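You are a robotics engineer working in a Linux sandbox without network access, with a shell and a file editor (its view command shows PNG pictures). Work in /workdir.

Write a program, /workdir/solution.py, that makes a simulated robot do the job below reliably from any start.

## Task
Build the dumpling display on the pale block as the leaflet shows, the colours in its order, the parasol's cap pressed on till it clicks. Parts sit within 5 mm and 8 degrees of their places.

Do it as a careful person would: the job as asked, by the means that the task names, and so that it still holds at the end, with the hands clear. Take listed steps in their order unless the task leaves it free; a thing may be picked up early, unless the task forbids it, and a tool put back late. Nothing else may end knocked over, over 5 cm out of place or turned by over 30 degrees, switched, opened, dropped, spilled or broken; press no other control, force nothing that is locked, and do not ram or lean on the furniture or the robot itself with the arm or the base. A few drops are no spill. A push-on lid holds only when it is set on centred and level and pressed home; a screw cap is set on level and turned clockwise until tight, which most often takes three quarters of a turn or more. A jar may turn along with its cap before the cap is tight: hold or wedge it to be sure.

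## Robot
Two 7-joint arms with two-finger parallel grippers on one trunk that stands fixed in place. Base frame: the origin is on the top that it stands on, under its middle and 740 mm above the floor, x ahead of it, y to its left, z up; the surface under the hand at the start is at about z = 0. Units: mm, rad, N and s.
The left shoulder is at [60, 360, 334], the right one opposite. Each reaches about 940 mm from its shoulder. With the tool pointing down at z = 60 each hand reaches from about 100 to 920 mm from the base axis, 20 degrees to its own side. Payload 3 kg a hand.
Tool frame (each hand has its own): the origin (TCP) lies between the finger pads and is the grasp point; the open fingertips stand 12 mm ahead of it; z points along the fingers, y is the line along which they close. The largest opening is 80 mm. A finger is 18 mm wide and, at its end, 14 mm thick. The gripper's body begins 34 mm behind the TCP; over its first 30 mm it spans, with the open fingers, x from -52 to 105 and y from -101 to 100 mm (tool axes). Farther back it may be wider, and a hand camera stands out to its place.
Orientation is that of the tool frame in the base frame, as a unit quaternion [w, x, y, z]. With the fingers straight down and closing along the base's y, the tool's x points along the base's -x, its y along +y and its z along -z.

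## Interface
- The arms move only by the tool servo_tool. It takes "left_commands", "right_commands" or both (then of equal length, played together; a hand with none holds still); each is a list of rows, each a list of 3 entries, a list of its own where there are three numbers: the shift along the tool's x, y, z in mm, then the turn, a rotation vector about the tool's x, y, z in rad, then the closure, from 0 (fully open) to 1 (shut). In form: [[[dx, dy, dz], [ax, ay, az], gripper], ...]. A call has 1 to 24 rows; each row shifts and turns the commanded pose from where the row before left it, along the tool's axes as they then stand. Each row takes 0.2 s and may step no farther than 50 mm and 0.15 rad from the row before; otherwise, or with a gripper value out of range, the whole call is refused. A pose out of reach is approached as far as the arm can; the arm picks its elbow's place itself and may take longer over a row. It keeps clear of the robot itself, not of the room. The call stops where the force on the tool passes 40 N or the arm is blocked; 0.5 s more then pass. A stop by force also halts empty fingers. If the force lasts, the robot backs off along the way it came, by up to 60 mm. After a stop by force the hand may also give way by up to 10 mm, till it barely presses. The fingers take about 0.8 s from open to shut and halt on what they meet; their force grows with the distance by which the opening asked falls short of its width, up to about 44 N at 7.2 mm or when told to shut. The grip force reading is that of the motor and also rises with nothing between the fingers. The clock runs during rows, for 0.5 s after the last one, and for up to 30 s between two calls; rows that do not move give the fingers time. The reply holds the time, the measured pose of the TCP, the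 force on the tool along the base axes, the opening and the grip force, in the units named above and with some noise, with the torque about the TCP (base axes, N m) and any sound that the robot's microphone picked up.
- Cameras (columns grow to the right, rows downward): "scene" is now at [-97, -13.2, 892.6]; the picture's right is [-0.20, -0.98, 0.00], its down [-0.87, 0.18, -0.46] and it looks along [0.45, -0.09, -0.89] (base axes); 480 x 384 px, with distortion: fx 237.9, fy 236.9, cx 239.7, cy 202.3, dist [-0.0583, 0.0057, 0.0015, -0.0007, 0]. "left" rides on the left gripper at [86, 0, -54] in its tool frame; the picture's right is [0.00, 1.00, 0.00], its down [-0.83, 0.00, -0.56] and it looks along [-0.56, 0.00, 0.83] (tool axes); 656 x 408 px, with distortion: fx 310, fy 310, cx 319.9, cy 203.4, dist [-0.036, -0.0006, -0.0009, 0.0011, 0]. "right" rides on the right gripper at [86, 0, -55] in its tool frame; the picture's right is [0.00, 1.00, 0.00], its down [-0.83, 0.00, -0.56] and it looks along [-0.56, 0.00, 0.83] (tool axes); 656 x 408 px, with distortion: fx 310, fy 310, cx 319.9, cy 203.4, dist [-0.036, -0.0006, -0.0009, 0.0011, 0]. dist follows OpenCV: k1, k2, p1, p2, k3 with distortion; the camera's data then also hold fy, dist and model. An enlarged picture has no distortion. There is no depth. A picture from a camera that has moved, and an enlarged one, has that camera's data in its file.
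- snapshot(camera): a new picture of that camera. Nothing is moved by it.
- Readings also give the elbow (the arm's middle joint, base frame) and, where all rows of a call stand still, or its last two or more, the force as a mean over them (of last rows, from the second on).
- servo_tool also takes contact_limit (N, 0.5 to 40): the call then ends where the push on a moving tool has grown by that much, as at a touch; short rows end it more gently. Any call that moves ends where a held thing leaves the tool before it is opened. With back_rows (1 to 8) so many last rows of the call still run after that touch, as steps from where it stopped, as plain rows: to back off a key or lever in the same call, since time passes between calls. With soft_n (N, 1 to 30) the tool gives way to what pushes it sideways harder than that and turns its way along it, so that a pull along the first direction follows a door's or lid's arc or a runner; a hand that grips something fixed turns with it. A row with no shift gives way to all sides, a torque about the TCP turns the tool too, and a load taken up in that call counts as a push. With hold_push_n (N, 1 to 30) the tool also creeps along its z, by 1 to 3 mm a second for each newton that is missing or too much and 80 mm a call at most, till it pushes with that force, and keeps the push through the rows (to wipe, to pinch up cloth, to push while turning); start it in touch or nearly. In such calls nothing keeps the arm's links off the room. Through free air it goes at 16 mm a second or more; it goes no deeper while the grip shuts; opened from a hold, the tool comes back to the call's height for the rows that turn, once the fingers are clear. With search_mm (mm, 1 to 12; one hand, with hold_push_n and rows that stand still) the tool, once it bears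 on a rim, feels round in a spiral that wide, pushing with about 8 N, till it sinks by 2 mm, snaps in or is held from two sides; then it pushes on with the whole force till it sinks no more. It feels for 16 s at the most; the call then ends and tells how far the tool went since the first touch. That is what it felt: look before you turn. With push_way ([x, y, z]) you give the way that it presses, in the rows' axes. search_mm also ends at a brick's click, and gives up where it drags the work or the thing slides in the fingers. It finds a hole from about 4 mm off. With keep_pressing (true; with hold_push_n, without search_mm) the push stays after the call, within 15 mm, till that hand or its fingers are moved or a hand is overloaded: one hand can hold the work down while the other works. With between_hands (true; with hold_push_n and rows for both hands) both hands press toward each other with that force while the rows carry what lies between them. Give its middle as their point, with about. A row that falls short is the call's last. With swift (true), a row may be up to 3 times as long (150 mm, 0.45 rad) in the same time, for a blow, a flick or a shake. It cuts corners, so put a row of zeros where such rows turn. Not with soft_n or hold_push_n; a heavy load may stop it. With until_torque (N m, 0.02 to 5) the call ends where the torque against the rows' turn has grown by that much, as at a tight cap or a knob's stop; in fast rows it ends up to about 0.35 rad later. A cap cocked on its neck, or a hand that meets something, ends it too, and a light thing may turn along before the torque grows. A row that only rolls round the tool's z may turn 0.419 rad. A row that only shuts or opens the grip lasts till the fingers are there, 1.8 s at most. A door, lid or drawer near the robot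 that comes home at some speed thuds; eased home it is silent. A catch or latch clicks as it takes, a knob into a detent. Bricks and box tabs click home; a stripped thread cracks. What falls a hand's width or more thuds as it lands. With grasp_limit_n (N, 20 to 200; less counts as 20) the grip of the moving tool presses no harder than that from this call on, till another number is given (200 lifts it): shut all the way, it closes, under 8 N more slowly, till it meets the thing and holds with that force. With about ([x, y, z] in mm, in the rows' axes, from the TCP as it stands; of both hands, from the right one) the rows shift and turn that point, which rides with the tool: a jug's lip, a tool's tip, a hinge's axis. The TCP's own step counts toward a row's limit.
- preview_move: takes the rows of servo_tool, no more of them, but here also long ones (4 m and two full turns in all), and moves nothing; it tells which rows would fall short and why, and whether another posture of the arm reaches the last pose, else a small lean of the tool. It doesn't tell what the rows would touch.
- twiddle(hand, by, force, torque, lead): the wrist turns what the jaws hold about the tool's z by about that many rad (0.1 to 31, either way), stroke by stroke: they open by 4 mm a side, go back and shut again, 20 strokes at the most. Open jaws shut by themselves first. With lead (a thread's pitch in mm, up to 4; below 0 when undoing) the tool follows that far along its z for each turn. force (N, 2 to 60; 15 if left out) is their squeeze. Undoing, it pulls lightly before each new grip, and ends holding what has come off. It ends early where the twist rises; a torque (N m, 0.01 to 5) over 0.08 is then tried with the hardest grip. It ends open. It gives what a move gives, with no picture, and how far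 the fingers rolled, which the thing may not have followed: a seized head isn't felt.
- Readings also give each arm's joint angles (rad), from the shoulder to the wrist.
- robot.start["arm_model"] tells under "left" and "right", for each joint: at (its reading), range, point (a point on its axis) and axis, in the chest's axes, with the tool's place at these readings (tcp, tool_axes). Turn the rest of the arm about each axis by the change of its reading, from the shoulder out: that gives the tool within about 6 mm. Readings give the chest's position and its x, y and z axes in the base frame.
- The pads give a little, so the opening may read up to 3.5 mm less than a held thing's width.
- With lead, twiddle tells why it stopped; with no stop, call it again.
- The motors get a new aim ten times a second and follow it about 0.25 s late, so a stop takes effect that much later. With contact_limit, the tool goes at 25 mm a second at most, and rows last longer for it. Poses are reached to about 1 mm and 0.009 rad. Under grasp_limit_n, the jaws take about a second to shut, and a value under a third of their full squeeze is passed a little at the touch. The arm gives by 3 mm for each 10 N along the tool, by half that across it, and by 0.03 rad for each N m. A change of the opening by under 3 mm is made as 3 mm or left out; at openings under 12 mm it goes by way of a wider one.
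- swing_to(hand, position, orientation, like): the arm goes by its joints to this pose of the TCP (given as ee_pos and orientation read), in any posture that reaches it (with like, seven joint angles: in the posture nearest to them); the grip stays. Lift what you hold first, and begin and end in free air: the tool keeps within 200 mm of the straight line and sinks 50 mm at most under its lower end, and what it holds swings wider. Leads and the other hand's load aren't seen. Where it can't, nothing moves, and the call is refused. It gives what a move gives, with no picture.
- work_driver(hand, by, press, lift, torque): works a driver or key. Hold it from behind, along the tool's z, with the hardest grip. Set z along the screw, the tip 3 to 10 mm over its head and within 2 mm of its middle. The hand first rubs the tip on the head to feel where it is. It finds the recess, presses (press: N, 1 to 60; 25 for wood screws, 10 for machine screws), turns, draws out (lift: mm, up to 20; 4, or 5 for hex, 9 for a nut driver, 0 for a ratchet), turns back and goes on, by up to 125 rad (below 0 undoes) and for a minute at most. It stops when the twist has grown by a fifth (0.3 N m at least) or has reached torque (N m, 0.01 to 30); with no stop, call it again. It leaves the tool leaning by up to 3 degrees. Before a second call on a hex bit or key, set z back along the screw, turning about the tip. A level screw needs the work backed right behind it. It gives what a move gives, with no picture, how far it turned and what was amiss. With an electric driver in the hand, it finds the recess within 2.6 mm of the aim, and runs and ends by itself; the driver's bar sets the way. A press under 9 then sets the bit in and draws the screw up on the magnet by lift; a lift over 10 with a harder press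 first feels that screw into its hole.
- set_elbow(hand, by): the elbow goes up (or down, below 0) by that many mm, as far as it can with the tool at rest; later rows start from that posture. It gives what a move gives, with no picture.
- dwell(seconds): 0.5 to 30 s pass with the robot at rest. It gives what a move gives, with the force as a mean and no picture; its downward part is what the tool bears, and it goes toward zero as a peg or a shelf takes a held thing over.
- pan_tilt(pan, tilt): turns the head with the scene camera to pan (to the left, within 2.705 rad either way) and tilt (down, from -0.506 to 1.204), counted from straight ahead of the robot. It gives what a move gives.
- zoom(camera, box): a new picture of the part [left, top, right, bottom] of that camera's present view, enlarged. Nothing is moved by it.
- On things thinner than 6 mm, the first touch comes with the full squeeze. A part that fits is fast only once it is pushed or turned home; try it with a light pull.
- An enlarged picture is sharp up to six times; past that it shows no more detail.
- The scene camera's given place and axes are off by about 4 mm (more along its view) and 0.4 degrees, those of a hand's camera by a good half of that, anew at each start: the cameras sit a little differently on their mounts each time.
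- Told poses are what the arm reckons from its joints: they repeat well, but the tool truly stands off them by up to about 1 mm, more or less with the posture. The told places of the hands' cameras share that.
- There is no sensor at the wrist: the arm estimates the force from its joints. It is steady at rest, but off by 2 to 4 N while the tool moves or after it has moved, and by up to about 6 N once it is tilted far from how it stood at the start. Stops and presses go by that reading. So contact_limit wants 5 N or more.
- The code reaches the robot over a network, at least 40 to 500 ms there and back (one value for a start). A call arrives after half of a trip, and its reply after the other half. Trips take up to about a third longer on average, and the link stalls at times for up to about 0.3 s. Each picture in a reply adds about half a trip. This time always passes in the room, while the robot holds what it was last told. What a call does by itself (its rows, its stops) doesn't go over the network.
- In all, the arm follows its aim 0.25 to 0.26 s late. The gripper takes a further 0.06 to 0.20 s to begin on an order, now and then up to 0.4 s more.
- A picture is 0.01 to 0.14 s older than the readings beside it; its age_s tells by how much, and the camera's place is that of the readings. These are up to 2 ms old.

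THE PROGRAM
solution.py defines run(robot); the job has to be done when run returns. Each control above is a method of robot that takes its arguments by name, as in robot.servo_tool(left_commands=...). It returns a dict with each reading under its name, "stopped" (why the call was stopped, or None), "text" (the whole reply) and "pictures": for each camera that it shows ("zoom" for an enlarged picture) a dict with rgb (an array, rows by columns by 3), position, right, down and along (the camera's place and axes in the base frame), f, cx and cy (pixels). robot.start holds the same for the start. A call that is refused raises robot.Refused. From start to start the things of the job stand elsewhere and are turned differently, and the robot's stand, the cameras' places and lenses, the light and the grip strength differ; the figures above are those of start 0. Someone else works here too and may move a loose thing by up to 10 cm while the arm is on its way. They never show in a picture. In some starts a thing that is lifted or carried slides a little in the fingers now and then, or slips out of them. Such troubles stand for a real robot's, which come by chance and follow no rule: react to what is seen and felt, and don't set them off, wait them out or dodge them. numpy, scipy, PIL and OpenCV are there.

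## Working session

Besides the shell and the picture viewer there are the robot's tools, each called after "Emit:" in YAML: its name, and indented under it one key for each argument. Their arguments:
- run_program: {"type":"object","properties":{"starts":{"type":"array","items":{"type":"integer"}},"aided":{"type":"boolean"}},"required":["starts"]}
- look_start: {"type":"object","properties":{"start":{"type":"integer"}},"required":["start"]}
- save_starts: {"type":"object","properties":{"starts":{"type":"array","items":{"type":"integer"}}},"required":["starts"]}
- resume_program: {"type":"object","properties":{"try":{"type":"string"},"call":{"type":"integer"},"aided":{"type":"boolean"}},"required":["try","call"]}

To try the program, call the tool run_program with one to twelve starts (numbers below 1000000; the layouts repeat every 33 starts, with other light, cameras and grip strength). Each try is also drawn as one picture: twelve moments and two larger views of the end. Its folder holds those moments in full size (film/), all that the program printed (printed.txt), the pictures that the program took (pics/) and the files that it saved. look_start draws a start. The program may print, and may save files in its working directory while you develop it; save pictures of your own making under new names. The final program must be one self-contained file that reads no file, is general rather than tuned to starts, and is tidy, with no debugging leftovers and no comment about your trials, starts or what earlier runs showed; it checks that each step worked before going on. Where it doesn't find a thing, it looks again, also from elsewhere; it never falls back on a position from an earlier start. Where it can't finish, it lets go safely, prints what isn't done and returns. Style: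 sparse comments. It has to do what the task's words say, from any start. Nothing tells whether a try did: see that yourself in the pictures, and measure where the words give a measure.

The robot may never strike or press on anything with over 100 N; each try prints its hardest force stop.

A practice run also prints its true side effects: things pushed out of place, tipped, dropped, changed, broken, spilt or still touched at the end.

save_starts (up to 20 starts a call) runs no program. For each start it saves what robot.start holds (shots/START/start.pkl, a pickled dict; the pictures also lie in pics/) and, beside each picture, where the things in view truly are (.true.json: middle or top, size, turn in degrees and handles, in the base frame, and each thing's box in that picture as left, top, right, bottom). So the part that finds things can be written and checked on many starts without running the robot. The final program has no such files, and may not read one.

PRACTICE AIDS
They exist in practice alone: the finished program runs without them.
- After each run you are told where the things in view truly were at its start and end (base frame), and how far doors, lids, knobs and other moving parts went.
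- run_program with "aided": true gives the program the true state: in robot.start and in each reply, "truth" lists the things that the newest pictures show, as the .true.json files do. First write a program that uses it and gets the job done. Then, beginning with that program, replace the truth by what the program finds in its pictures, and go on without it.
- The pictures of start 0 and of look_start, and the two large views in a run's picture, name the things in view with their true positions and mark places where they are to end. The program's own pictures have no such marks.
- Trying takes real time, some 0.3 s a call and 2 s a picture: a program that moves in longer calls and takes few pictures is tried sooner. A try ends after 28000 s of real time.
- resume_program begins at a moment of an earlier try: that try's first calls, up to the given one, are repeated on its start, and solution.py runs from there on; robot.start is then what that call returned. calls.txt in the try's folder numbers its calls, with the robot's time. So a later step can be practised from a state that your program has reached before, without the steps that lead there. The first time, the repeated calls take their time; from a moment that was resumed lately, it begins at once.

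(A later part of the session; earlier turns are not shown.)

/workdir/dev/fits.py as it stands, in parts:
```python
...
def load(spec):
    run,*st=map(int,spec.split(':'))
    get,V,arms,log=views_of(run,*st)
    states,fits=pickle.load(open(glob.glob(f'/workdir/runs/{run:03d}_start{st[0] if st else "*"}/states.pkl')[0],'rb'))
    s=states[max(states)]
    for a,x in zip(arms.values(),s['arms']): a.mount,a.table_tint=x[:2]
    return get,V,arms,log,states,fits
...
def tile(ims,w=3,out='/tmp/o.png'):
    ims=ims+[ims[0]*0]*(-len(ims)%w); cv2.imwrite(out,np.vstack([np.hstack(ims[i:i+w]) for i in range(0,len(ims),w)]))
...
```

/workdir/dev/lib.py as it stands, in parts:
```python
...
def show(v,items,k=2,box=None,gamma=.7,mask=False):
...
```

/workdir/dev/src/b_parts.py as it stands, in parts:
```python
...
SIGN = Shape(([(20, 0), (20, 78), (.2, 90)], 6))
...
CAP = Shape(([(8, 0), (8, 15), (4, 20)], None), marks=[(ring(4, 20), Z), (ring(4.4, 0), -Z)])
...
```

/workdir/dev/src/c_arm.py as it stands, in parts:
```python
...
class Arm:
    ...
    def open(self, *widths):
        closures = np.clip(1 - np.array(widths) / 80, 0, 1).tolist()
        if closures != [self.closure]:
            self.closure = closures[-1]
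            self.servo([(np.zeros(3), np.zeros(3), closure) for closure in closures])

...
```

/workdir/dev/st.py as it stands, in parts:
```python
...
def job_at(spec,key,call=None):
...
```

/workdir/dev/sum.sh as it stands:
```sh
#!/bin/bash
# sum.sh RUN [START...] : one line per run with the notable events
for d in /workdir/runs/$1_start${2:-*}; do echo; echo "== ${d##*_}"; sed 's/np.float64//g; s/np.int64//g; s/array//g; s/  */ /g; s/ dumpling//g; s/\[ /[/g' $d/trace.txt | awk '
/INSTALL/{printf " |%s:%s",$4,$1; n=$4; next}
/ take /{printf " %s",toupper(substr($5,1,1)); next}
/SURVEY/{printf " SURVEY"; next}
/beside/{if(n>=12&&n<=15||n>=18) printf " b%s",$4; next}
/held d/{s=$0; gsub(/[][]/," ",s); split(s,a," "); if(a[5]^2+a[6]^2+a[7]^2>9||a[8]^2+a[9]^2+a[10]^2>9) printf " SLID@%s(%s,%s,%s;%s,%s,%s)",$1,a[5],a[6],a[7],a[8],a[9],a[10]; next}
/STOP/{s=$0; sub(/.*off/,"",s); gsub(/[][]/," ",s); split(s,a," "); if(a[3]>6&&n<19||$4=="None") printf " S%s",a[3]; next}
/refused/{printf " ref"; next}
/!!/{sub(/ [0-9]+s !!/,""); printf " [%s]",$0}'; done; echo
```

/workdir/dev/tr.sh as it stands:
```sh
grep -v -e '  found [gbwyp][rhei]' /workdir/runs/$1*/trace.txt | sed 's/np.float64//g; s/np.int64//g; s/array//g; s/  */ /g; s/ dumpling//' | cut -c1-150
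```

Emit:
run_program:
  starts: [12,13,15,16,18,19,21,22]

```text
start 12: the program ran to its end; ended at 696 s after 426 calls; force stops 0; side effects: none; picture: runs/025_start12/film.png
truly, at the start (base frame, mm): bamboo stick middle [357.0, -285.0, 85.0], turned -81.0 degrees; bamboo stick middle [364.0, -329.0, 85.0], turned -81.0 degrees; bamboo stick middle [371.0, -374.0, 85.0], turned -81.0 degrees; bamboo stick middle [378.0, -418.0, 85.0], turned -81.0 degrees; green dumpling middle [382.0, 281.0, 18.0], turned -84.0 degrees; white dumpling middle [499.0, 356.0, 18.0], turned -84.0 degrees; pink dumpling middle [307.0, 398.0, 18.0], turned -84.0 degrees; brown dumpling middle [444.0, 287.0, 18.0], turned -84.0 degrees; yellow dumpling middle [369.0, 404.0, 18.0], turned -84.0 degrees; green dumpling middle [431.0, 411.0, 18.0], turned -84.0 degrees; green dumpling middle [314.0, 336.0, 18.0], turned -84.0 degrees; white dumpling middle [437.0, 349.0, 18.0], turned -84.0 degrees; pink dumpling middle [506.0, 294.0, 18.0], turned -84.0 degrees; brown dumpling middle [321.0, 274.0, 18.0], turned -84.0 degrees; yellow dumpling middle [492.0, 417.0, 18.0], turned -84.0 degrees; green dumpling middle [376.0, 342.0, 18.0], turned -84.0 degrees
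truly, at the end (base frame, mm): bamboo stick middle [360.0, 93.0, 85.0], turned -90.0 degrees; bamboo stick middle [359.0, 38.0, 85.0], turned -90.0 degrees; bamboo stick middle [360.0, -17.0, 85.0], turned -90.0 degrees; bamboo stick middle [360.0, -72.0, 85.0], turned -90.0 degrees; green dumpling middle [361.0, -72.0, 135.0], turned -69.0 degrees; white dumpling middle [360.0, -18.0, 108.0], turned -159.0 degrees; pink dumpling middle [361.0, 93.0, 135.0], turned -23.0 degrees; brown dumpling middle [359.0, 38.0, 81.0], turned 171.0 degrees; yellow dumpling middle [359.0, 37.0, 108.0], turned 141.0 degrees; green dumpling middle [360.0, 94.0, 81.0], turned -175.0 degrees; green dumpling middle [360.0, -17.0, 81.0], turned -54.0 degrees; white dumpling middle [360.0, 93.0, 108.0], turned -159.0 degrees; pink dumpling middle [361.0, -17.0, 135.0], turned 172.0 degrees; brown dumpling middle [360.0, -72.0, 81.0], turned -82.0 degrees; yellow dumpling middle [360.0, -73.0, 108.0], turned -98.0 degrees; green dumpling middle [357.0, 38.0, 135.0], turned -160.0 degrees
heard 421 snap
calls 426 real 1380 in calls 1204
robot time 696

start 13: the program ran to its end; ended at 669 s after 419 calls; force stops 0; side effects: none; picture: runs/025_start13/film.png
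truly, at the start (base frame, mm): bamboo stick middle [371.0, -262.0, 85.0], turned -75.0 degrees; bamboo stick middle [383.0, -306.0, 85.0], turned -75.0 degrees; bamboo stick middle [405.0, -393.0, 85.0], turned -75.0 degrees; green dumpling middle [277.0, 311.0, 18.0], turned -112.0 degrees; white dumpling middle [415.0, 322.0, 18.0], turned -112.0 degrees; pink dumpling middle [266.0, 449.0, 18.0], turned -112.0 degrees; brown dumpling middle [335.0, 288.0, 18.0], turned -112.0 degrees; yellow dumpling middle [324.0, 426.0, 18.0], turned -112.0 degrees; green dumpling middle [381.0, 402.0, 18.0], turned -112.0 degrees; green dumpling middle [243.0, 392.0, 18.0], turned -112.0 degrees; white dumpling middle [358.0, 345.0, 18.0], turned -112.0 degrees; pink dumpling middle [392.0, 264.0, 18.0], turned -112.0 degrees; brown dumpling middle [220.0, 334.0, 18.0], turned -112.0 degrees; yellow dumpling middle [439.0, 379.0, 18.0], turned -112.0 degrees; green dumpling middle [300.0, 368.0, 18.0], turned -112.0 degrees; blue sign middle [439.0, -265.0, 63.0], turned -75.0 degrees
truly, at the end (base frame, mm): bamboo stick middle [360.0, -17.0, 85.0], turned -90.0 degrees; bamboo stick middle [360.0, -72.0, 85.0], turned -90.0 degrees; green dumpling middle [360.0, -18.0, 81.0], turned -97.0 degrees; white dumpling middle [360.0, -17.0, 108.0], turned -135.0 degrees; pink dumpling middle [361.0, -17.0, 135.0], turned 52.0 degrees; brown dumpling middle [360.0, 38.0, 81.0], turned 157.0 degrees; yellow dumpling middle [361.0, -72.0, 108.0], turned 142.0 degrees; green dumpling middle [359.0, 39.0, 135.0], turned 143.0 degrees; green dumpling middle [360.0, -72.0, 135.0], turned 176.0 degrees; white dumpling middle [364.0, 93.0, 108.0], turned -172.0 degrees; pink dumpling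 middle [364.0, 92.0, 135.0], turned -97.0 degrees; brown dumpling middle [361.0, -72.0, 81.0], turned -125.0 degrees; yellow dumpling middle [360.0, 38.0, 108.0], turned -113.0 degrees; green dumpling middle [363.0, 93.0, 81.0], turned -111.0 degrees; blue sign middle [487.0, -31.0, 20.0], turned -83.0 degrees; parasol pole middle [378.0, -147.0, 102.0], turned -45.0 degrees
pink dumpling: the pink dumpling is not where it was
sign: the right arm was stopped on its way
heard 413 snap
calls 419 real 1337 in calls 1136
robot time 669

start 15: the program ran to its end; ended at 791 s after 458 calls; force stops 0; side effects: none; picture: runs/025_start15/film.png
truly, at the start (base frame, mm): bamboo stick middle [346.0, -336.0, 85.0], turned -81.0 degrees; bamboo stick middle [354.0, -380.0, 85.0], turned -81.0 degrees; bamboo stick middle [361.0, -425.0, 85.0], turned -81.0 degrees; bamboo stick middle [368.0, -469.0, 85.0], turned -81.0 degrees; green dumpling middle [313.0, 185.0, 18.0], turned -95.0 degrees; white dumpling middle [442.0, 235.0, 18.0], turned -95.0 degrees; pink dumpling middle [262.0, 314.0, 18.0], turned -95.0 degrees; brown dumpling middle [374.0, 179.0, 18.0], turned -95.0 degrees; yellow dumpling middle [324.0, 308.0, 18.0], turned -95.0 degrees; green dumpling middle [385.0, 303.0, 18.0], turned -95.0 degrees; green dumpling middle [256.0, 252.0, 18.0], turned -95.0 degrees; white dumpling middle [380.0, 241.0, 18.0], turned -95.0 degrees; pink dumpling middle [436.0, 174.0, 18.0], turned -95.0 degrees; brown dumpling middle [251.0, 190.0, 18.0], turned -95.0 degrees; yellow dumpling middle [447.0, 297.0, 18.0], turned -95.0 degrees; green dumpling middle [318.0, 246.0, 18.0], turned -95.0 degrees
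truly, at the end (base frame, mm): bamboo stick middle [360.0, -7.0, 85.0], turned -90.0 degrees; bamboo stick middle [360.0, -62.0, 85.0], turned 90.0 degrees; bamboo stick middle [360.0, -117.0, 85.0], turned -90.0 degrees; bamboo stick middle [357.0, -172.0, 85.0], turned -90.0 degrees; green dumpling middle [356.0, -172.0, 135.0], turned -61.0 degrees; white dumpling middle [361.0, -7.0, 108.0], turned 177.0 degrees; pink dumpling middle [360.0, -7.0, 135.0], turned -168.0 degrees; brown dumpling middle [360.0, -61.0, 81.0], turned -94.0 degrees; yellow dumpling middle [356.0, -172.0, 108.0], turned -35.0 degrees; green dumpling middle [361.0, -62.0, 135.0], turned 145.0 degrees; green dumpling middle [361.0, -7.0, 81.0], turned -94.0 degrees; white dumpling middle [359.0, -117.0, 108.0], turned -139.0 degrees; pink dumpling middle [361.0, -117.0, 135.0], turned 175.0 degrees; brown dumpling middle [357.0, -172.0, 81.0], turned -35.0 degrees; yellow dumpling middle [360.0, -62.0, 108.0], turned -113.0 degrees; green dumpling middle [360.0, -117.0, 81.0], turned -96.0 degrees
pink dumpling: the pink dumpling is not where it was
heard 453 snap
calls 458 real 1553 in calls 1334
robot time 791

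start 16: the program ran to its end; ended at 821 s after 453 calls; force stops 0; side effects: none; picture: runs/025_start16/film.png
truly, at the start (base frame, mm): bamboo stick middle [405.0, -391.0, 85.0], turned -73.0 degrees; bamboo stick middle [419.0, -434.0, 85.0], turned -73.0 degrees; bamboo stick middle [432.0, -477.0, 85.0], turned -73.0 degrees; bamboo stick middle [446.0, -520.0, 85.0], turned -73.0 degrees; green dumpling middle [320.0, 189.0, 18.0], turned -79.0 degrees; white dumpling middle [430.0, 273.0, 18.0], turned -79.0 degrees; pink dumpling middle [236.0, 299.0, 18.0], turned -79.0 degrees; brown dumpling middle [381.0, 200.0, 18.0], turned -79.0 degrees; yellow dumpling middle [297.0, 310.0, 18.0], turned -79.0 degrees; green dumpling middle [358.0, 322.0, 18.0], turned -79.0 degrees; green dumpling middle [248.0, 238.0, 18.0], turned -79.0 degrees; white dumpling middle [369.0, 261.0, 18.0], turned -79.0 degrees; pink dumpling middle [442.0, 212.0, 18.0], turned -79.0 degrees; brown dumpling middle [259.0, 177.0, 18.0], turned -79.0 degrees; yellow dumpling middle [418.0, 334.0, 18.0], turned -79.0 degrees; green dumpling middle [308.0, 250.0, 18.0], turned -79.0 degrees
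truly, at the end (base frame, mm): bamboo stick middle [360.0, -7.0, 85.0], turned -90.0 degrees; green dumpling middle [360.0, -173.0, 135.0], turned -64.0 degrees; white dumpling middle [361.0, -7.0, 108.0], turned 162.0 degrees; pink dumpling middle [361.0, -7.0, 135.0], turned -48.0 degrees; brown dumpling middle [357.0, -62.0, 81.0], turned -137.0 degrees; yellow dumpling middle [356.0, -62.0, 108.0], turned -49.0 degrees; green dumpling middle [356.0, -62.0, 135.0], turned -79.0 degrees; green dumpling middle [360.0, -117.0, 81.0], turned -54.0 degrees; white dumpling middle [361.0, -117.0, 108.0], turned -124.0 degrees; pink dumpling middle [361.0, -117.0, 135.0], turned -49.0 degrees; brown dumpling middle [360.0, -172.0, 81.0], turned -33.0 degrees; yellow dumpling middle [359.0, -172.0, 108.0], turned -169.0 degrees; green dumpling middle [360.0, -7.0, 81.0], turned -110.0 degrees; blue sign middle [360.0, 50.0, 63.0], turned -90.0 degrees; parasol pole middle [378.0, -247.0, 102.0], turned -74.0 degrees; parasol canopy middle [378.0, -248.0, 165.0], turned -150.0 degrees
cap: there is no way to bring the cap to its place
cap: the cap is not where it was
cap: the cap is not seen in its place
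cap: the cap is not where it was
cap: there is no way to bring the cap to its place
cap: the cap is not where it was
cap: the cap is not where it was
cap: there is no way to bring the cap to its place
Stopped: the cap could not be found. Not done: cap
calls 453 real 1562 in calls 1360
robot time 813

start 18: the program ran to its end; ended at 697 s after 434 calls; force stops 0; side effects: none; picture: runs/025_start18/film.png
truly, at the start (base frame, mm): bamboo stick middle [351.0, -262.0, 85.0], turned -93.0 degrees; bamboo stick middle [349.0, -307.0, 85.0], turned -93.0 degrees; bamboo stick middle [346.0, -352.0, 85.0], turned -93.0 degrees; bamboo stick middle [344.0, -397.0, 85.0], turned -93.0 degrees; green dumpling middle [377.0, 293.0, 18.0], turned -86.0 degrees; white dumpling middle [496.0, 365.0, 18.0], turned -86.0 degrees; pink dumpling middle [305.0, 412.0, 18.0], turned -86.0 degrees; brown dumpling middle [438.0, 298.0, 18.0], turned -86.0 degrees; yellow dumpling middle [367.0, 417.0, 18.0], turned -86.0 degrees; green dumpling middle [429.0, 422.0, 18.0], turned -86.0 degrees; green dumpling middle [310.0, 350.0, 18.0], turned -86.0 degrees; white dumpling middle [434.0, 360.0, 18.0], turned -86.0 degrees; pink dumpling middle [500.0, 303.0, 18.0], turned -86.0 degrees; brown dumpling middle [315.0, 289.0, 18.0], turned -86.0 degrees; yellow dumpling middle [491.0, 426.0, 18.0], turned -86.0 degrees; green dumpling middle [372.0, 355.0, 18.0], turned -86.0 degrees
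truly, at the end (base frame, mm): bamboo stick middle [360.0, 93.0, 85.0], turned -90.0 degrees; green dumpling middle [360.0, -72.0, 135.0], turned -71.0 degrees; white dumpling middle [360.0, -17.0, 108.0], turned -138.0 degrees; pink dumpling middle [361.0, 93.0, 135.0], turned -26.0 degrees; brown dumpling middle [361.0, 38.0, 81.0], turned -133.0 degrees; yellow dumpling middle [361.0, 38.0, 108.0], turned 137.0 degrees; green dumpling middle [361.0, 93.0, 81.0], turned -178.0 degrees; green dumpling middle [360.0, -17.0, 81.0], turned -118.0 degrees; white dumpling middle [360.0, 92.0, 108.0], turned -177.0 degrees; pink dumpling middle [359.0, -17.0, 135.0], turned -161.0 degrees; brown dumpling middle [359.0, -73.0, 81.0], turned -101.0 degrees; yellow dumpling middle [360.0, -72.0, 108.0], turned -160.0 degrees; green dumpling middle [360.0, 38.0, 135.0], turned -161.0 degrees; blue sign middle [360.0, 150.0, 63.0], turned -91.0 degrees; parasol pole middle [378.0, -147.0, 102.0], turned -75.0 degrees; parasol canopy middle [379.0, -147.0, 165.0], turned 161.0 degrees
canopy: the canopy is not where it was
cap: there is no way to bring the cap to its place
cap: there is no way to bring the cap to its place
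cap: there is no way to bring the cap to its place
cap: there is no way to bring the cap to its place
cap: there is no way to bring the cap to its place
cap: there is no way to bring the cap to its place
cap: there is no way to bring the cap to its place
cap: there is no way to bring the cap to its place
Stopped: the cap could not be found. Not done: cap
calls 434 real 1435 in calls 1203
robot time 630

start 19: the program ran to its end; ended at 746 s after 396 calls; force stops 0; side effects: none; picture: runs/025_start19/film.png
truly, at the start (base frame, mm): bamboo stick middle [397.0, -267.0, 85.0], turned -81.0 degrees; bamboo stick middle [404.0, -311.0, 85.0], turned -81.0 degrees; bamboo stick middle [411.0, -356.0, 85.0], turned -81.0 degrees; bamboo stick middle [418.0, -400.0, 85.0], turned -81.0 degrees; green dumpling middle [234.0, 282.0, 18.0], turned -103.0 degrees; white dumpling middle [368.0, 315.0, 18.0], turned -103.0 degrees; brown dumpling middle [294.0, 268.0, 18.0], turned -103.0 degrees; yellow dumpling middle [261.0, 403.0, 18.0], turned -103.0 degrees; green dumpling middle [322.0, 389.0, 18.0], turned -103.0 degrees; green dumpling middle [187.0, 356.0, 18.0], turned -103.0 degrees; white dumpling middle [308.0, 329.0, 18.0], turned -103.0 degrees; pink dumpling middle [355.0, 254.0, 18.0], turned -103.0 degrees; brown dumpling middle [173.0, 296.0, 18.0], turned -103.0 degrees; yellow dumpling middle [382.0, 375.0, 18.0], turned -103.0 degrees; green dumpling middle [248.0, 342.0, 18.0], turned -103.0 degrees; blue sign middle [465.0, -277.0, 63.0], turned -81.0 degrees
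truly, at the end (base frame, mm): bamboo stick middle [360.0, 93.0, 85.0], turned -90.0 degrees; bamboo stick middle [360.0, 38.0, 85.0], turned -90.0 degrees; bamboo stick middle [362.0, -17.0, 85.0], turned -90.0 degrees; bamboo stick middle [360.0, -72.0, 85.0], turned -90.0 degrees; green dumpling middle [363.0, -17.0, 81.0], turned -120.0 degrees; white dumpling middle [364.0, -17.0, 108.0], turned -163.0 degrees; pink dumpling middle [364.0, -17.0, 135.0], turned -163.0 degrees; brown dumpling middle [360.0, 38.0, 81.0], turned -105.0 degrees; yellow dumpling middle [360.0, -71.0, 108.0], turned 136.0 degrees; green dumpling middle [359.0, 38.0, 135.0], turned 107.0 degrees; green dumpling middle [360.0, -72.0, 135.0], turned -112.0 degrees; white dumpling middle [360.0, 93.0, 108.0], turned -73.0 degrees; pink dumpling middle [361.0, 93.0, 135.0], turned -178.0 degrees; brown dumpling middle [361.0, -72.0, 81.0], turned 177.0 degrees; yellow dumpling middle [360.0, 38.0, 108.0], turned -119.0 degrees; green dumpling middle [359.0, 93.0, 81.0], turned -135.0 degrees
heard 391 snap
calls 396 real 1441 in calls 1222
robot time 746

start 21: the program ran to its end; ended at 892 s after 433 calls; force stops 0; side effects: none; picture: runs/025_start21/film.png
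truly, at the start (base frame, mm): bamboo stick middle [389.0, -262.0, 85.0], turned -119.0 degrees; bamboo stick middle [368.0, -301.0, 85.0], turned -119.0 degrees; bamboo stick middle [346.0, -341.0, 85.0], turned -119.0 degrees; bamboo stick middle [324.0, -380.0, 85.0], turned -119.0 degrees; green dumpling middle [258.0, 284.0, 18.0], turned -106.0 degrees; white dumpling middle [394.0, 309.0, 18.0], turned -106.0 degrees; pink dumpling middle [232.0, 421.0, 18.0], turned -106.0 degrees; brown dumpling middle [317.0, 267.0, 18.0], turned -106.0 degrees; yellow dumpling middle [292.0, 403.0, 18.0], turned -106.0 degrees; green dumpling middle [352.0, 386.0, 18.0], turned -106.0 degrees; green dumpling middle [215.0, 361.0, 18.0], turned -106.0 degrees; white dumpling middle [334.0, 327.0, 18.0], turned -106.0 degrees; pink dumpling middle [377.0, 250.0, 18.0], turned -106.0 degrees; brown dumpling middle [198.0, 301.0, 18.0], turned -106.0 degrees; yellow dumpling middle [411.0, 369.0, 18.0], turned -106.0 degrees; green dumpling middle [275.0, 344.0, 18.0], turned -106.0 degrees
truly, at the end (base frame, mm): bamboo stick middle [363.0, -72.0, 85.0], turned -90.0 degrees; green dumpling middle [365.0, -73.0, 135.0], turned -122.0 degrees; white dumpling middle [362.0, -17.0, 108.0], turned -170.0 degrees; pink dumpling middle [363.0, -17.0, 135.0], turned 45.0 degrees; brown dumpling middle [360.0, 37.0, 81.0], turned -136.0 degrees; yellow dumpling middle [364.0, -72.0, 108.0], turned 150.0 degrees; green dumpling middle [361.0, 93.0, 81.0], turned -135.0 degrees; green dumpling middle [360.0, 38.0, 135.0], turned -77.0 degrees; white dumpling middle [360.0, 94.0, 108.0], turned -166.0 degrees; pink dumpling middle [359.0, 93.0, 135.0], turned 179.0 degrees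; brown dumpling middle [363.0, -72.0, 81.0], turned -136.0 degrees; yellow dumpling middle [360.0, 37.0, 108.0], turned -105.0 degrees; green dumpling middle [361.0, -18.0, 81.0], turned -91.0 degrees; blue sign middle [360.0, 150.0, 63.0], turned -90.0 degrees; parasol pole middle [378.0, -147.0, 102.0], turned -90.0 degrees; parasol canopy middle [378.0, -146.0, 165.0], turned 58.0 degrees
cap: the cap is not where it was
heard 428 snap
calls 433 real 1640 in calls 1433
robot time 892

start 22: the program ran to its end; ended at 516 s after 283 calls; force stops 0; side effects: none; picture: runs/025_start22/film.png
truly, at the start (base frame, mm): bamboo stick middle [408.0, -232.0, 85.0], turned -93.0 degrees; bamboo stick middle [406.0, -277.0, 85.0], turned -93.0 degrees; green dumpling middle [253.0, 351.0, 18.0], turned -108.0 degrees; white dumpling middle [391.0, 372.0, 18.0], turned -108.0 degrees; brown dumpling middle [312.0, 332.0, 18.0], turned -108.0 degrees; yellow dumpling middle [292.0, 469.0, 18.0], turned -108.0 degrees; green dumpling middle [351.0, 450.0, 18.0], turned -108.0 degrees; white dumpling middle [332.0, 391.0, 18.0], turned -108.0 degrees; pink dumpling middle [371.0, 313.0, 18.0], turned -108.0 degrees; brown dumpling middle [195.0, 371.0, 18.0], turned -108.0 degrees; yellow dumpling middle [410.0, 430.0, 18.0], turned -108.0 degrees; green dumpling middle [273.0, 410.0, 18.0], turned -108.0 degrees; blue sign middle [474.0, -211.0, 63.0], turned -93.0 degrees; parasol pole middle [470.0, -303.0, 102.0], turned -93.0 degrees; parasol canopy middle [250.0, -388.0, 19.0], turned -51.0 degrees; display leaflet middle [624.0, 115.0, 133.0], turned -88.0 degrees
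truly, at the end (base frame, mm): bamboo stick middle [359.0, 143.0, 85.0], turned -90.0 degrees; bamboo stick middle [362.0, 88.0, 85.0], turned -90.0 degrees; bamboo stick middle [358.0, 33.0, 85.0], turned -90.0 degrees; bamboo stick middle [358.0, -22.0, 85.0], turned -90.0 degrees; green dumpling middle [253.0, 351.0, 18.0], turned -108.0 degrees; white dumpling middle [391.0, 372.0, 18.0], turned -108.0 degrees; pink dumpling middle [233.0, 488.0, 18.0], turned -108.0 degrees; brown dumpling middle [363.0, 88.0, 81.0], turned -139.0 degrees; yellow dumpling middle [292.0, 469.0, 18.0], turned -108.0 degrees; green dumpling middle [359.0, 142.0, 81.0], turned -136.0 degrees; green dumpling middle [214.0, 430.0, 18.0], turned -108.0 degrees; white dumpling middle [332.0, 391.0, 18.0], turned -108.0 degrees; pink dumpling middle [371.0, 313.0, 18.0], turned -108.0 degrees; brown dumpling middle [195.0, 371.0, 18.0], turned -108.0 degrees; yellow dumpling middle [410.0, 430.0, 18.0], turned -108.0 degrees; green dumpling middle [359.0, 34.0, 81.0], turned -122.0 degrees
brown dumpling: there is no way to bring the brown dumpling to its place
brown dumpling: there is no way to bring the brown dumpling to its place
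brown dumpling: there is no way to bring the brown dumpling to its place
brown dumpling: there is no way to bring the brown dumpling to its place
brown dumpling: there is no way to bring the brown dumpling to its place
brown dumpling: there is no way to bring the brown dumpling to its place
brown dumpling: there is no way to bring the brown dumpling to its place
brown dumpling: there is no way to bring the brown dumpling to its place
Stopped: the brown dumpling could not be found. Not done: brown dumpling, white dumpling, yellow dumpling, white dumpling, yellow dumpling, pink dumpling, green dumpling, pink dumpling, green dumpling, sign, pole, canopy, cap
calls 283 real 1068 in calls 816
robot time 304
```

```bash
cd /workdir; dev/sum.sh 025
```

```text
== start12
 SURVEY R |0:63 R |1:81 R |2:97 R S21.7 S21.6 |3:130 R S22.2 S22.1 |4:166 L |5:182 L |6:197 L |7:212 L |8:227 L |9:242 L |10:256 L |11:271 L |12:287 L b1.1 |13:304 L b2.1 |14:320 L b1.5 |15:338 L b1.7 |16:355 R |17:373 R |18:389 L b1.2 |19:407 R b1.6
== start13
 SURVEY |0:45 R |1:62 R |2:78 R |3:93 R |4:111 L |5:127 L |6:142 R |7:159 R |8:174 L |9:190 L |10:205 L |11:220 L |12:234 L [237 grip the pink is not where it was] SURVEY R b3.3 |13:270 L b0.5 |14:288 L b0.3 |15:305 L b0.9 |16:322 R [331 swing the right arm was stopped on its way] [331 give the right arm was stopped on its way] [331 give the sign slipped out] SURVEY |17:358 R |18:374 L b6.6 |19:395 L b1.2
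== start15
 SURVEY L SLID@56(-2.1,1.,0.4;-0.1,3.8,-0.1) |0:64 R |1:83 R |2:97 R |3:115 R S21.9 |4:141 R |5:157 L |6:173 L |7:188 L |8:203 L |9:218 L |10:233 L |11:248 L |12:266 L [269 grip the pink is not where it was] SURVEY R b0.7 |13:303 L b3.7 L b0.5 |14:330 L b3.8 L b3.7 L b0.5 |15:365 L b3.3 |16:382 R |17:405 R |18:422 R b0.5 |19:440 R b1.1
== start16
 SURVEY |0:46 R |1:60 R |2:76 R |3:93 R S21.7 S21.4 S21.6 S21.3 S21.8 SLID@138(-0.1,-0.2,-0.9;-0.,-0.6,6.2) |4:147 L |5:163 L |6:178 L |7:193 L |8:208 L |9:223 L |10:237 L |11:252 L |12:267 L b0.8 |13:284 L b2.6 |14:301 L b2.1 |15:318 L b0.3 |16:335 R |17:351 R |18:367 L b1.0 |19:387 SURVEY SURVEY [410 confirm the cap is not seen in its place] SURVEY SURVEY SURVEY SURVEY SURVEY [453 install the cap could not be found]
== start18
 SURVEY |0:45 R |1:61 R SLID@68(-0.9,2.1,5.6;-0.2,-0.3,0.1) S22.6 S22.1 |2:91 R SLID@99(-0.5,0.4,-1.1;-0.5,-0.4,3.2) |3:106 R |4:124 L |5:140 L |6:155 L |7:171 L |8:186 L |9:203 L |10:218 L |11:233 L |12:248 L b0.9 |13:265 L b0.9 |14:281 L b0.9 |15:298 L b0.8 |16:315 R SLID@325(-1.7,1.,7.8;-0.,2.6,-0.9) SLID@328(-15.4,-0.9,-3.1;0.1,-10.2,0.7) SLID@331(2.7,0.5,2.5;-0.1,0.6,-0.) |17:340 R |18:356 L [361 grip the canopy is not where it was] SURVEY R b0.9 |19:390 SURVEY SURVEY SURVEY SURVEY SURVEY SURVEY SURVEY [434 install the cap could not be found]
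== start19
 SURVEY R |0:63 R |1:81 R |2:97 R SLID@104(-0.,0.4,-0.4;-0.4,-0.2,4.7) |3:113 R |4:129 R |5:145 R |6:160 R |7:175 L SLID@185(0.3,0.8,2.7;0.3,1.5,3.) |8:191 L |9:207 L |10:221 L |11:236 L |12:252 L b0.5 |13:270 L b0.7 |14:287 L b2.9 |15:304 R b1.0 |16:323 R |17:341 R |18:357 R b1.1 |19:376 R b1.0
== start21
 SURVEY |0:46 R |1:63 R |2:79 R |3:94 L |4:111 L |5:127 L |6:142 L |7:157 R |8:174 L |9:189 L |10:204 L |11:219 L |12:233 L b0.7 |13:250 L b0.3 |14:267 L b2.4 |15:283 R b3.7 R b4.5 R b5.0 R b4.6 |16:328 R |17:343 R R |18:378 L b1.4 |19:400 R [405 grip the cap is not where it was] SURVEY R b0.8
== start22
 SURVEY |0:46 R |1:62 R |2:78 R |3:94 R S21.9 |4:119 L |5:135 L |6:150 L |7:165 SURVEY SURVEY SURVEY SURVEY SURVEY SURVEY SURVEY [283 install the brown could not be found]
```

```bash
cd /workdir; dev/tr.sh 025_start13 | sed -n '/INSTALL 16/,/INSTALL 17/p' | cut -c1-130; python3 - <<'EOF'
import pickle
s,log=pickle.load(open('/workdir/runs/025_start13/log.pkl','rb'))[:2]
for c in (329,330,331):
    n,k,r,t=log[c-1]; print(c,n,r['stopped'],r.get('heard'),r['right_ee_pos'],r['right_gripper_width'],[l for l in r['text'].split('\n') if not l.startswith(('left','right_','chest','head'))])
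EOF
```

```text
322 499s INSTALL 16 sign
323 505s take sign right [ -8. 0. 74. 173.9 -0. 46.6] at [ 437.8 -265.8 18. ]
326 509s fit rack 0.62 d [ 1.9 -0.1 -0.1] [0. 0. 0.1]
326 509s fit sign 0.86 d [-0.4 -0.1 0. ] [-0.2 -0.3 -0.4]
327 512s slide 9 off [ 0.1 -0. 0.5] F [2.3, 0.9, 1.1] w 26.2 
328 513s took w 5.8 inhand [-30.2 0.1 68.6 173.8 0.1 46.3]
329 515s give sign block
331 518s !! swing the right arm was stopped on its way
331 518s !! give the right arm was stopped on its way
331 518s give sign rack
331 518s !! give the sign slipped out
331 518s SURVEY 1
336 522s fixtures block [360. 2.7 -90. ] leaflet [630. -42.4 -0.1] tray [ 331.2 355.8 -112.2] rack [ 417.9 -317.7 -75.7] ((741.667
337 522s fit sign 0.28 d [ 2.3 1.7 -0.1] [-1.5 2. -0.3]
338 522s fit sign 0.33 d [-1.6 -1.9 -0. ] [ 2.5 -2.5 -0.1]
339 522s fit sign 0.51 d [2.3 0.2 0. ] [-0.1 -1.5 -0.7]
340 522s fit sign 0.42 d [0. 0. 0.] [ 0. 0. -0.]
342 522s found sign None
343 522s found canopy (([ 119. , -211.6, 0. ]), ([0., 0., 1.]))
344 522s found cap (([ 277.5, -244.3, 8. ]), ([ 0.4, -0.9, 0. ]))
349 536s fixtures block [360. 2.7 -90. ] leaflet [627.7 -44. -0.1] tray [ 328.1 354.7 -112.3] rack [ 417.5 -318.5 -75.1] ((741.667
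350 536s fit sign 0.35 d [ 1.1 -1.7 0.1] [ 1.3 1.7 -0.1]
351 536s fit sign 0.41 d [-0.8 0.9 0. ] [ 0.9 -5.1 -0.9]
352 536s fit sign 0.65 d [0.2 2.8 0. ] [-3.7 -1.5 -0.2]
353 536s fit sign 0.24 d [-0.4 -0.2 -0. ] [ 0.2 -0.2 0.3]
357 547s fit block 0.96 d [-0.5 0.9 0.3] [ 0. 0. -0.1]
357 547s fit sign 0.43 d [ 0.6 0.5 -0. ] [-0.3 -1.2 0.1]
358 547s fit block 0.98 d [-0. 0.1 0.2] [ 0. 0. -0.]
358 547s fit sign 0.44 d [ 0.4 -0. 0. ] [ 0.1 -0.1 0.5]
358 547s beside 0.6 base [0. 0.]
358 547s INSTALL 17 pole
329 servo_tool None None [436.6, -257.4, 147.5] 5.8 ['t: 514.6', "right joints allow a turn about the tool's z of: [2.793, -2.793]"]
330 swing_to stopped (right hand): the held thing left the tool; the commanded pose is now the measured one None [486.8, -62.0, 178.8] 0.0 ['t: 516.6', 'stopped (right hand): the held thing left the tool; the commanded pose is now the measured one']
331 swing_to None None [436.5, -258.0, 147.3] 0.0 ['t: 518.3']
```

```bash
cd /workdir; python3 - <<'EOF'
import sys; sys.path.insert(0,'/workdir')
from dev.st import *
get,V,arms,log,states,fits=load('25:13'); ims=[]
for c in (336,349,352,357):
    v=get(c); F=[f for f in fits if f[0]==c and f[1]=='sign']
    im=show(v,[(SIGN,f[3]) for f in F],k=1); ims.append(cv2.resize(im,(656,408)))
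tile(ims,2)
EOF
```

```text
(no output)
```

View /tmp/o.png

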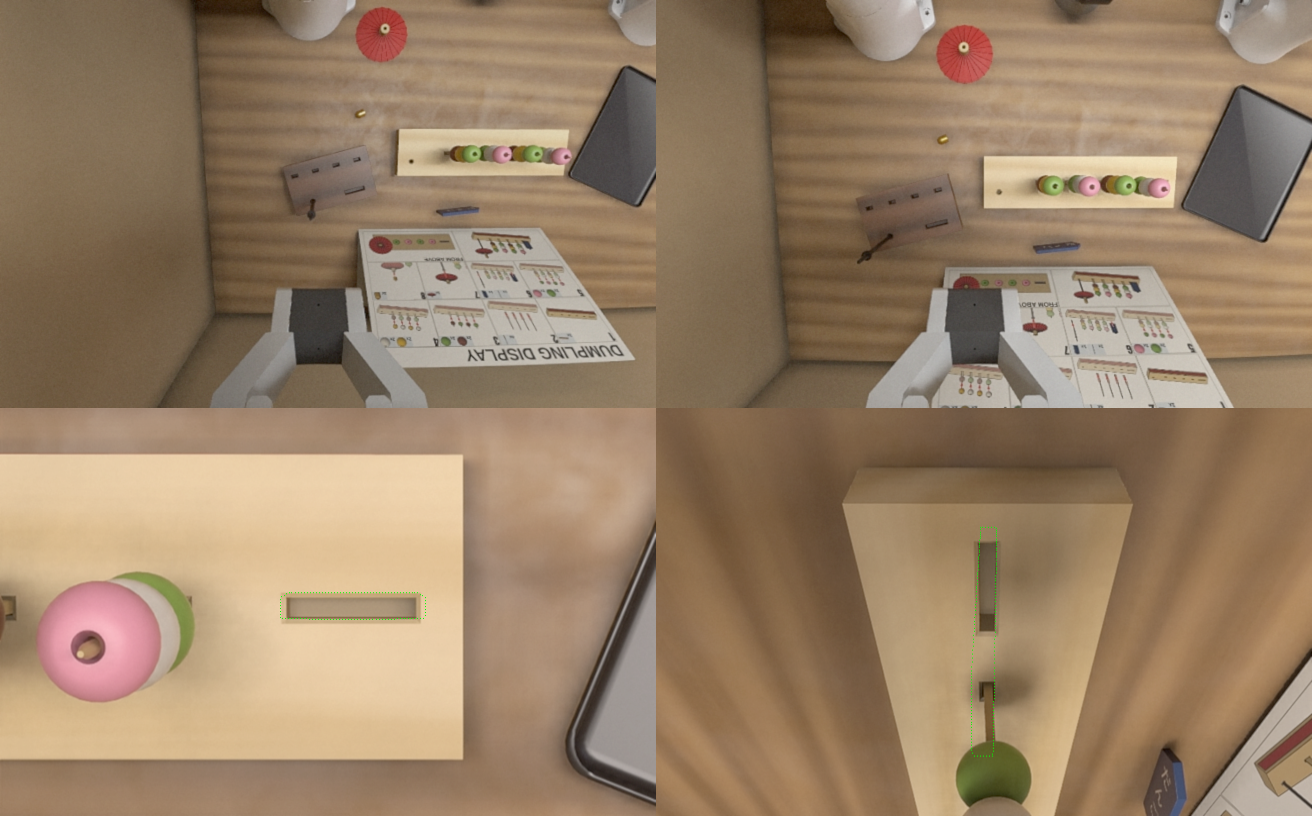

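```bash
cd /workdir; dev/tr.sh 025_start16 | sed -n '/INSTALL 19/,$p' | cut -c1-110 | grep -v fixtures | head -24; dev/tr.sh 025_start16 | grep -e 'found cap' | head -1; dev/tr.sh 025_start18 | grep -e 'found c' | sed -n '1,2p;$p'; dev/tr.sh 025_start21 | sed -n '/INSTALL 19/,/give/p' | cut -c1-110 | grep -v fixtures;  python3 - <<'EOF'
import sys; sys.path.insert(0,'/workdir')
from dev.st import *
ims=[]
for spec,n in (('25:16',-1),('25:18',-1),('25:22',-2),('25:21',-1)):
    get,V,arms,log,states,fits=load(spec)
    cs=[c for c in V if log[c-1][0]=='snapshot' and log[c-1][1]['camera']=='scene']
    c=cs[2 if spec=='25:16' else -1]+3+n
    v=get(c); j=job_at(spec,max(states)); ims.append(show(v,[(CAP,j.cap.pose)] if j.cap.seat is not None else [],k=1))
tile(ims,2)
EOF
```

```text
387 698s INSTALL 19 cap
387 698s SURVEY 1
394 710s fit cap 0.42 d [0. 0. 0.] [ 0. -0. 0.]
395 710s fit cap 0.74 d [ 0.3 -2.3 0.5] [-0.9 -0. 0. ]
398 724s fit block 0.97 d [-0.2 -2.4 -0. ] [0. 0. 0.]
398 724s fit pole 0.42 d [-2.5 2.7 -0.2] [ 0.4 1.2 -0.2]
398 724s fit cap 0.35 d [ 0.5 -0.4 0.3] [-0.1 -0.2 0. ]
398 724s SURVEY 1
404 731s fit cap 0.42 d [0. 0. 0.] [ 0. -0. -0.]
405 731s fit cap 0.72 d [-1.1 -1.3 0.5] [-1.3 -1.1 0. ]
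408 743s fit block 0.97 d [1.2 3.2 0. ] [ 0. 0. -0.1]
408 743s fit pole 0.34 d [ 0.7 -1.2 0.1] [ 0.5 -0.6 -0.8]
408 743s fit cap 0.71 d [-6.1 -5.4 -3.1] [-1. -0.6 0. ]
410 746s fit block 0.96 d [0.9 1. 0. ] [0. 0. 0.]
410 746s fit pole 0.49 d [ 2.5 -2.4 -0.1] [-0. -1.3 0.3]
410 746s fit cap 0.74 d [4.9 2.7 0.8] [-0.5 0.5 -0. ]
410 746s !! confirm the cap is not seen in its place
410 746s SURVEY 1
415 749s fit cap 0.42 d [0. 0. 0.] [-0. -0. -0.]
416 749s fit cap 0.74 d [-1.3 -3.2 0.5] [-1.2 -0. 0. ]
419 761s fit block 0.42 d [0. 0. 0.] [ 0. 0. -0.]
419 761s fit pole 0.40 d [ 0.3 -2.4 0.4] [-0.7 -0.1 0. ]
419 761s fit cap 0.36 d [-0.1 0.3 0.7] [0.2 0.3 0. ]
419 761s SURVEY 1
46 51s found cap (([ 111.2, -444.2, 8. ]), ([ 0.9, -0.3, 0. ]))
44 46s found canopy (([ 185.9, -193.8, 0. ]), ([0., 0., 1.]))
45 46s found cap (([ 190.5, -378.6, 8. ]), ([-0.7, 0.7, 0. ]))
434 630s found cap (([ 190.3, -378.7, 8. ]), ([-0.7, 0.7, 0. ]))
400 821s INSTALL 19 cap
401 828s take cap right [ -8.8 0. 14. 0. 135. 0. ] at [ 185. -148.7 8. ]
405 835s fit cap 0.13 d [ 7. -1.4 0. ] [0. 0. 0.]
405 835s fit cap 0.12 d [ 4. 0.7 -0. ] [ 0. 0. -7.7]
405 835s fit cap 0.13 d [ 7. -1.4 0. ] [0. 0. 0.]
405 835s !! grip the cap is not where it was
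405 835s SURVEY 1
413 843s fit cap 0.43 d [ 1.3 15.6 -1.5] [-0.1 -0.6 -0. ]
414 843s fit cap 0.58 d [ 0.4 -6.3 0.4] [-1.7 -0.1 0. ]
415 843s found cap (([ 163. , -195.8, 8. ]), ([0.5, 0.9, 0. ]))
415 843s take cap right [ -8.8 0. 14. 0. 135. 0. ] at [ 163. -195.8 8. ]
419 862s fit cap 0.65 d [-2.6 -1.4 -0. ] [ 0. 0. -0.1]
419 862s fit cap 0.38 d [-2.8 -1.9 -0. ] [ 0. 0. -0.]
419 862s fit cap 0.65 d [-2.6 -1.4 -0. ] [ 0. 0. -0.1]
420 866s slide 9 off [-0.2 0.2 -0.3] F [-0.6, -1.9, 0.1] w 36.0 
421 868s took w 15.1 inhand [ 3.8 -0.3 16. 0. -134.9 0.1]
422 869s give cap pole
```

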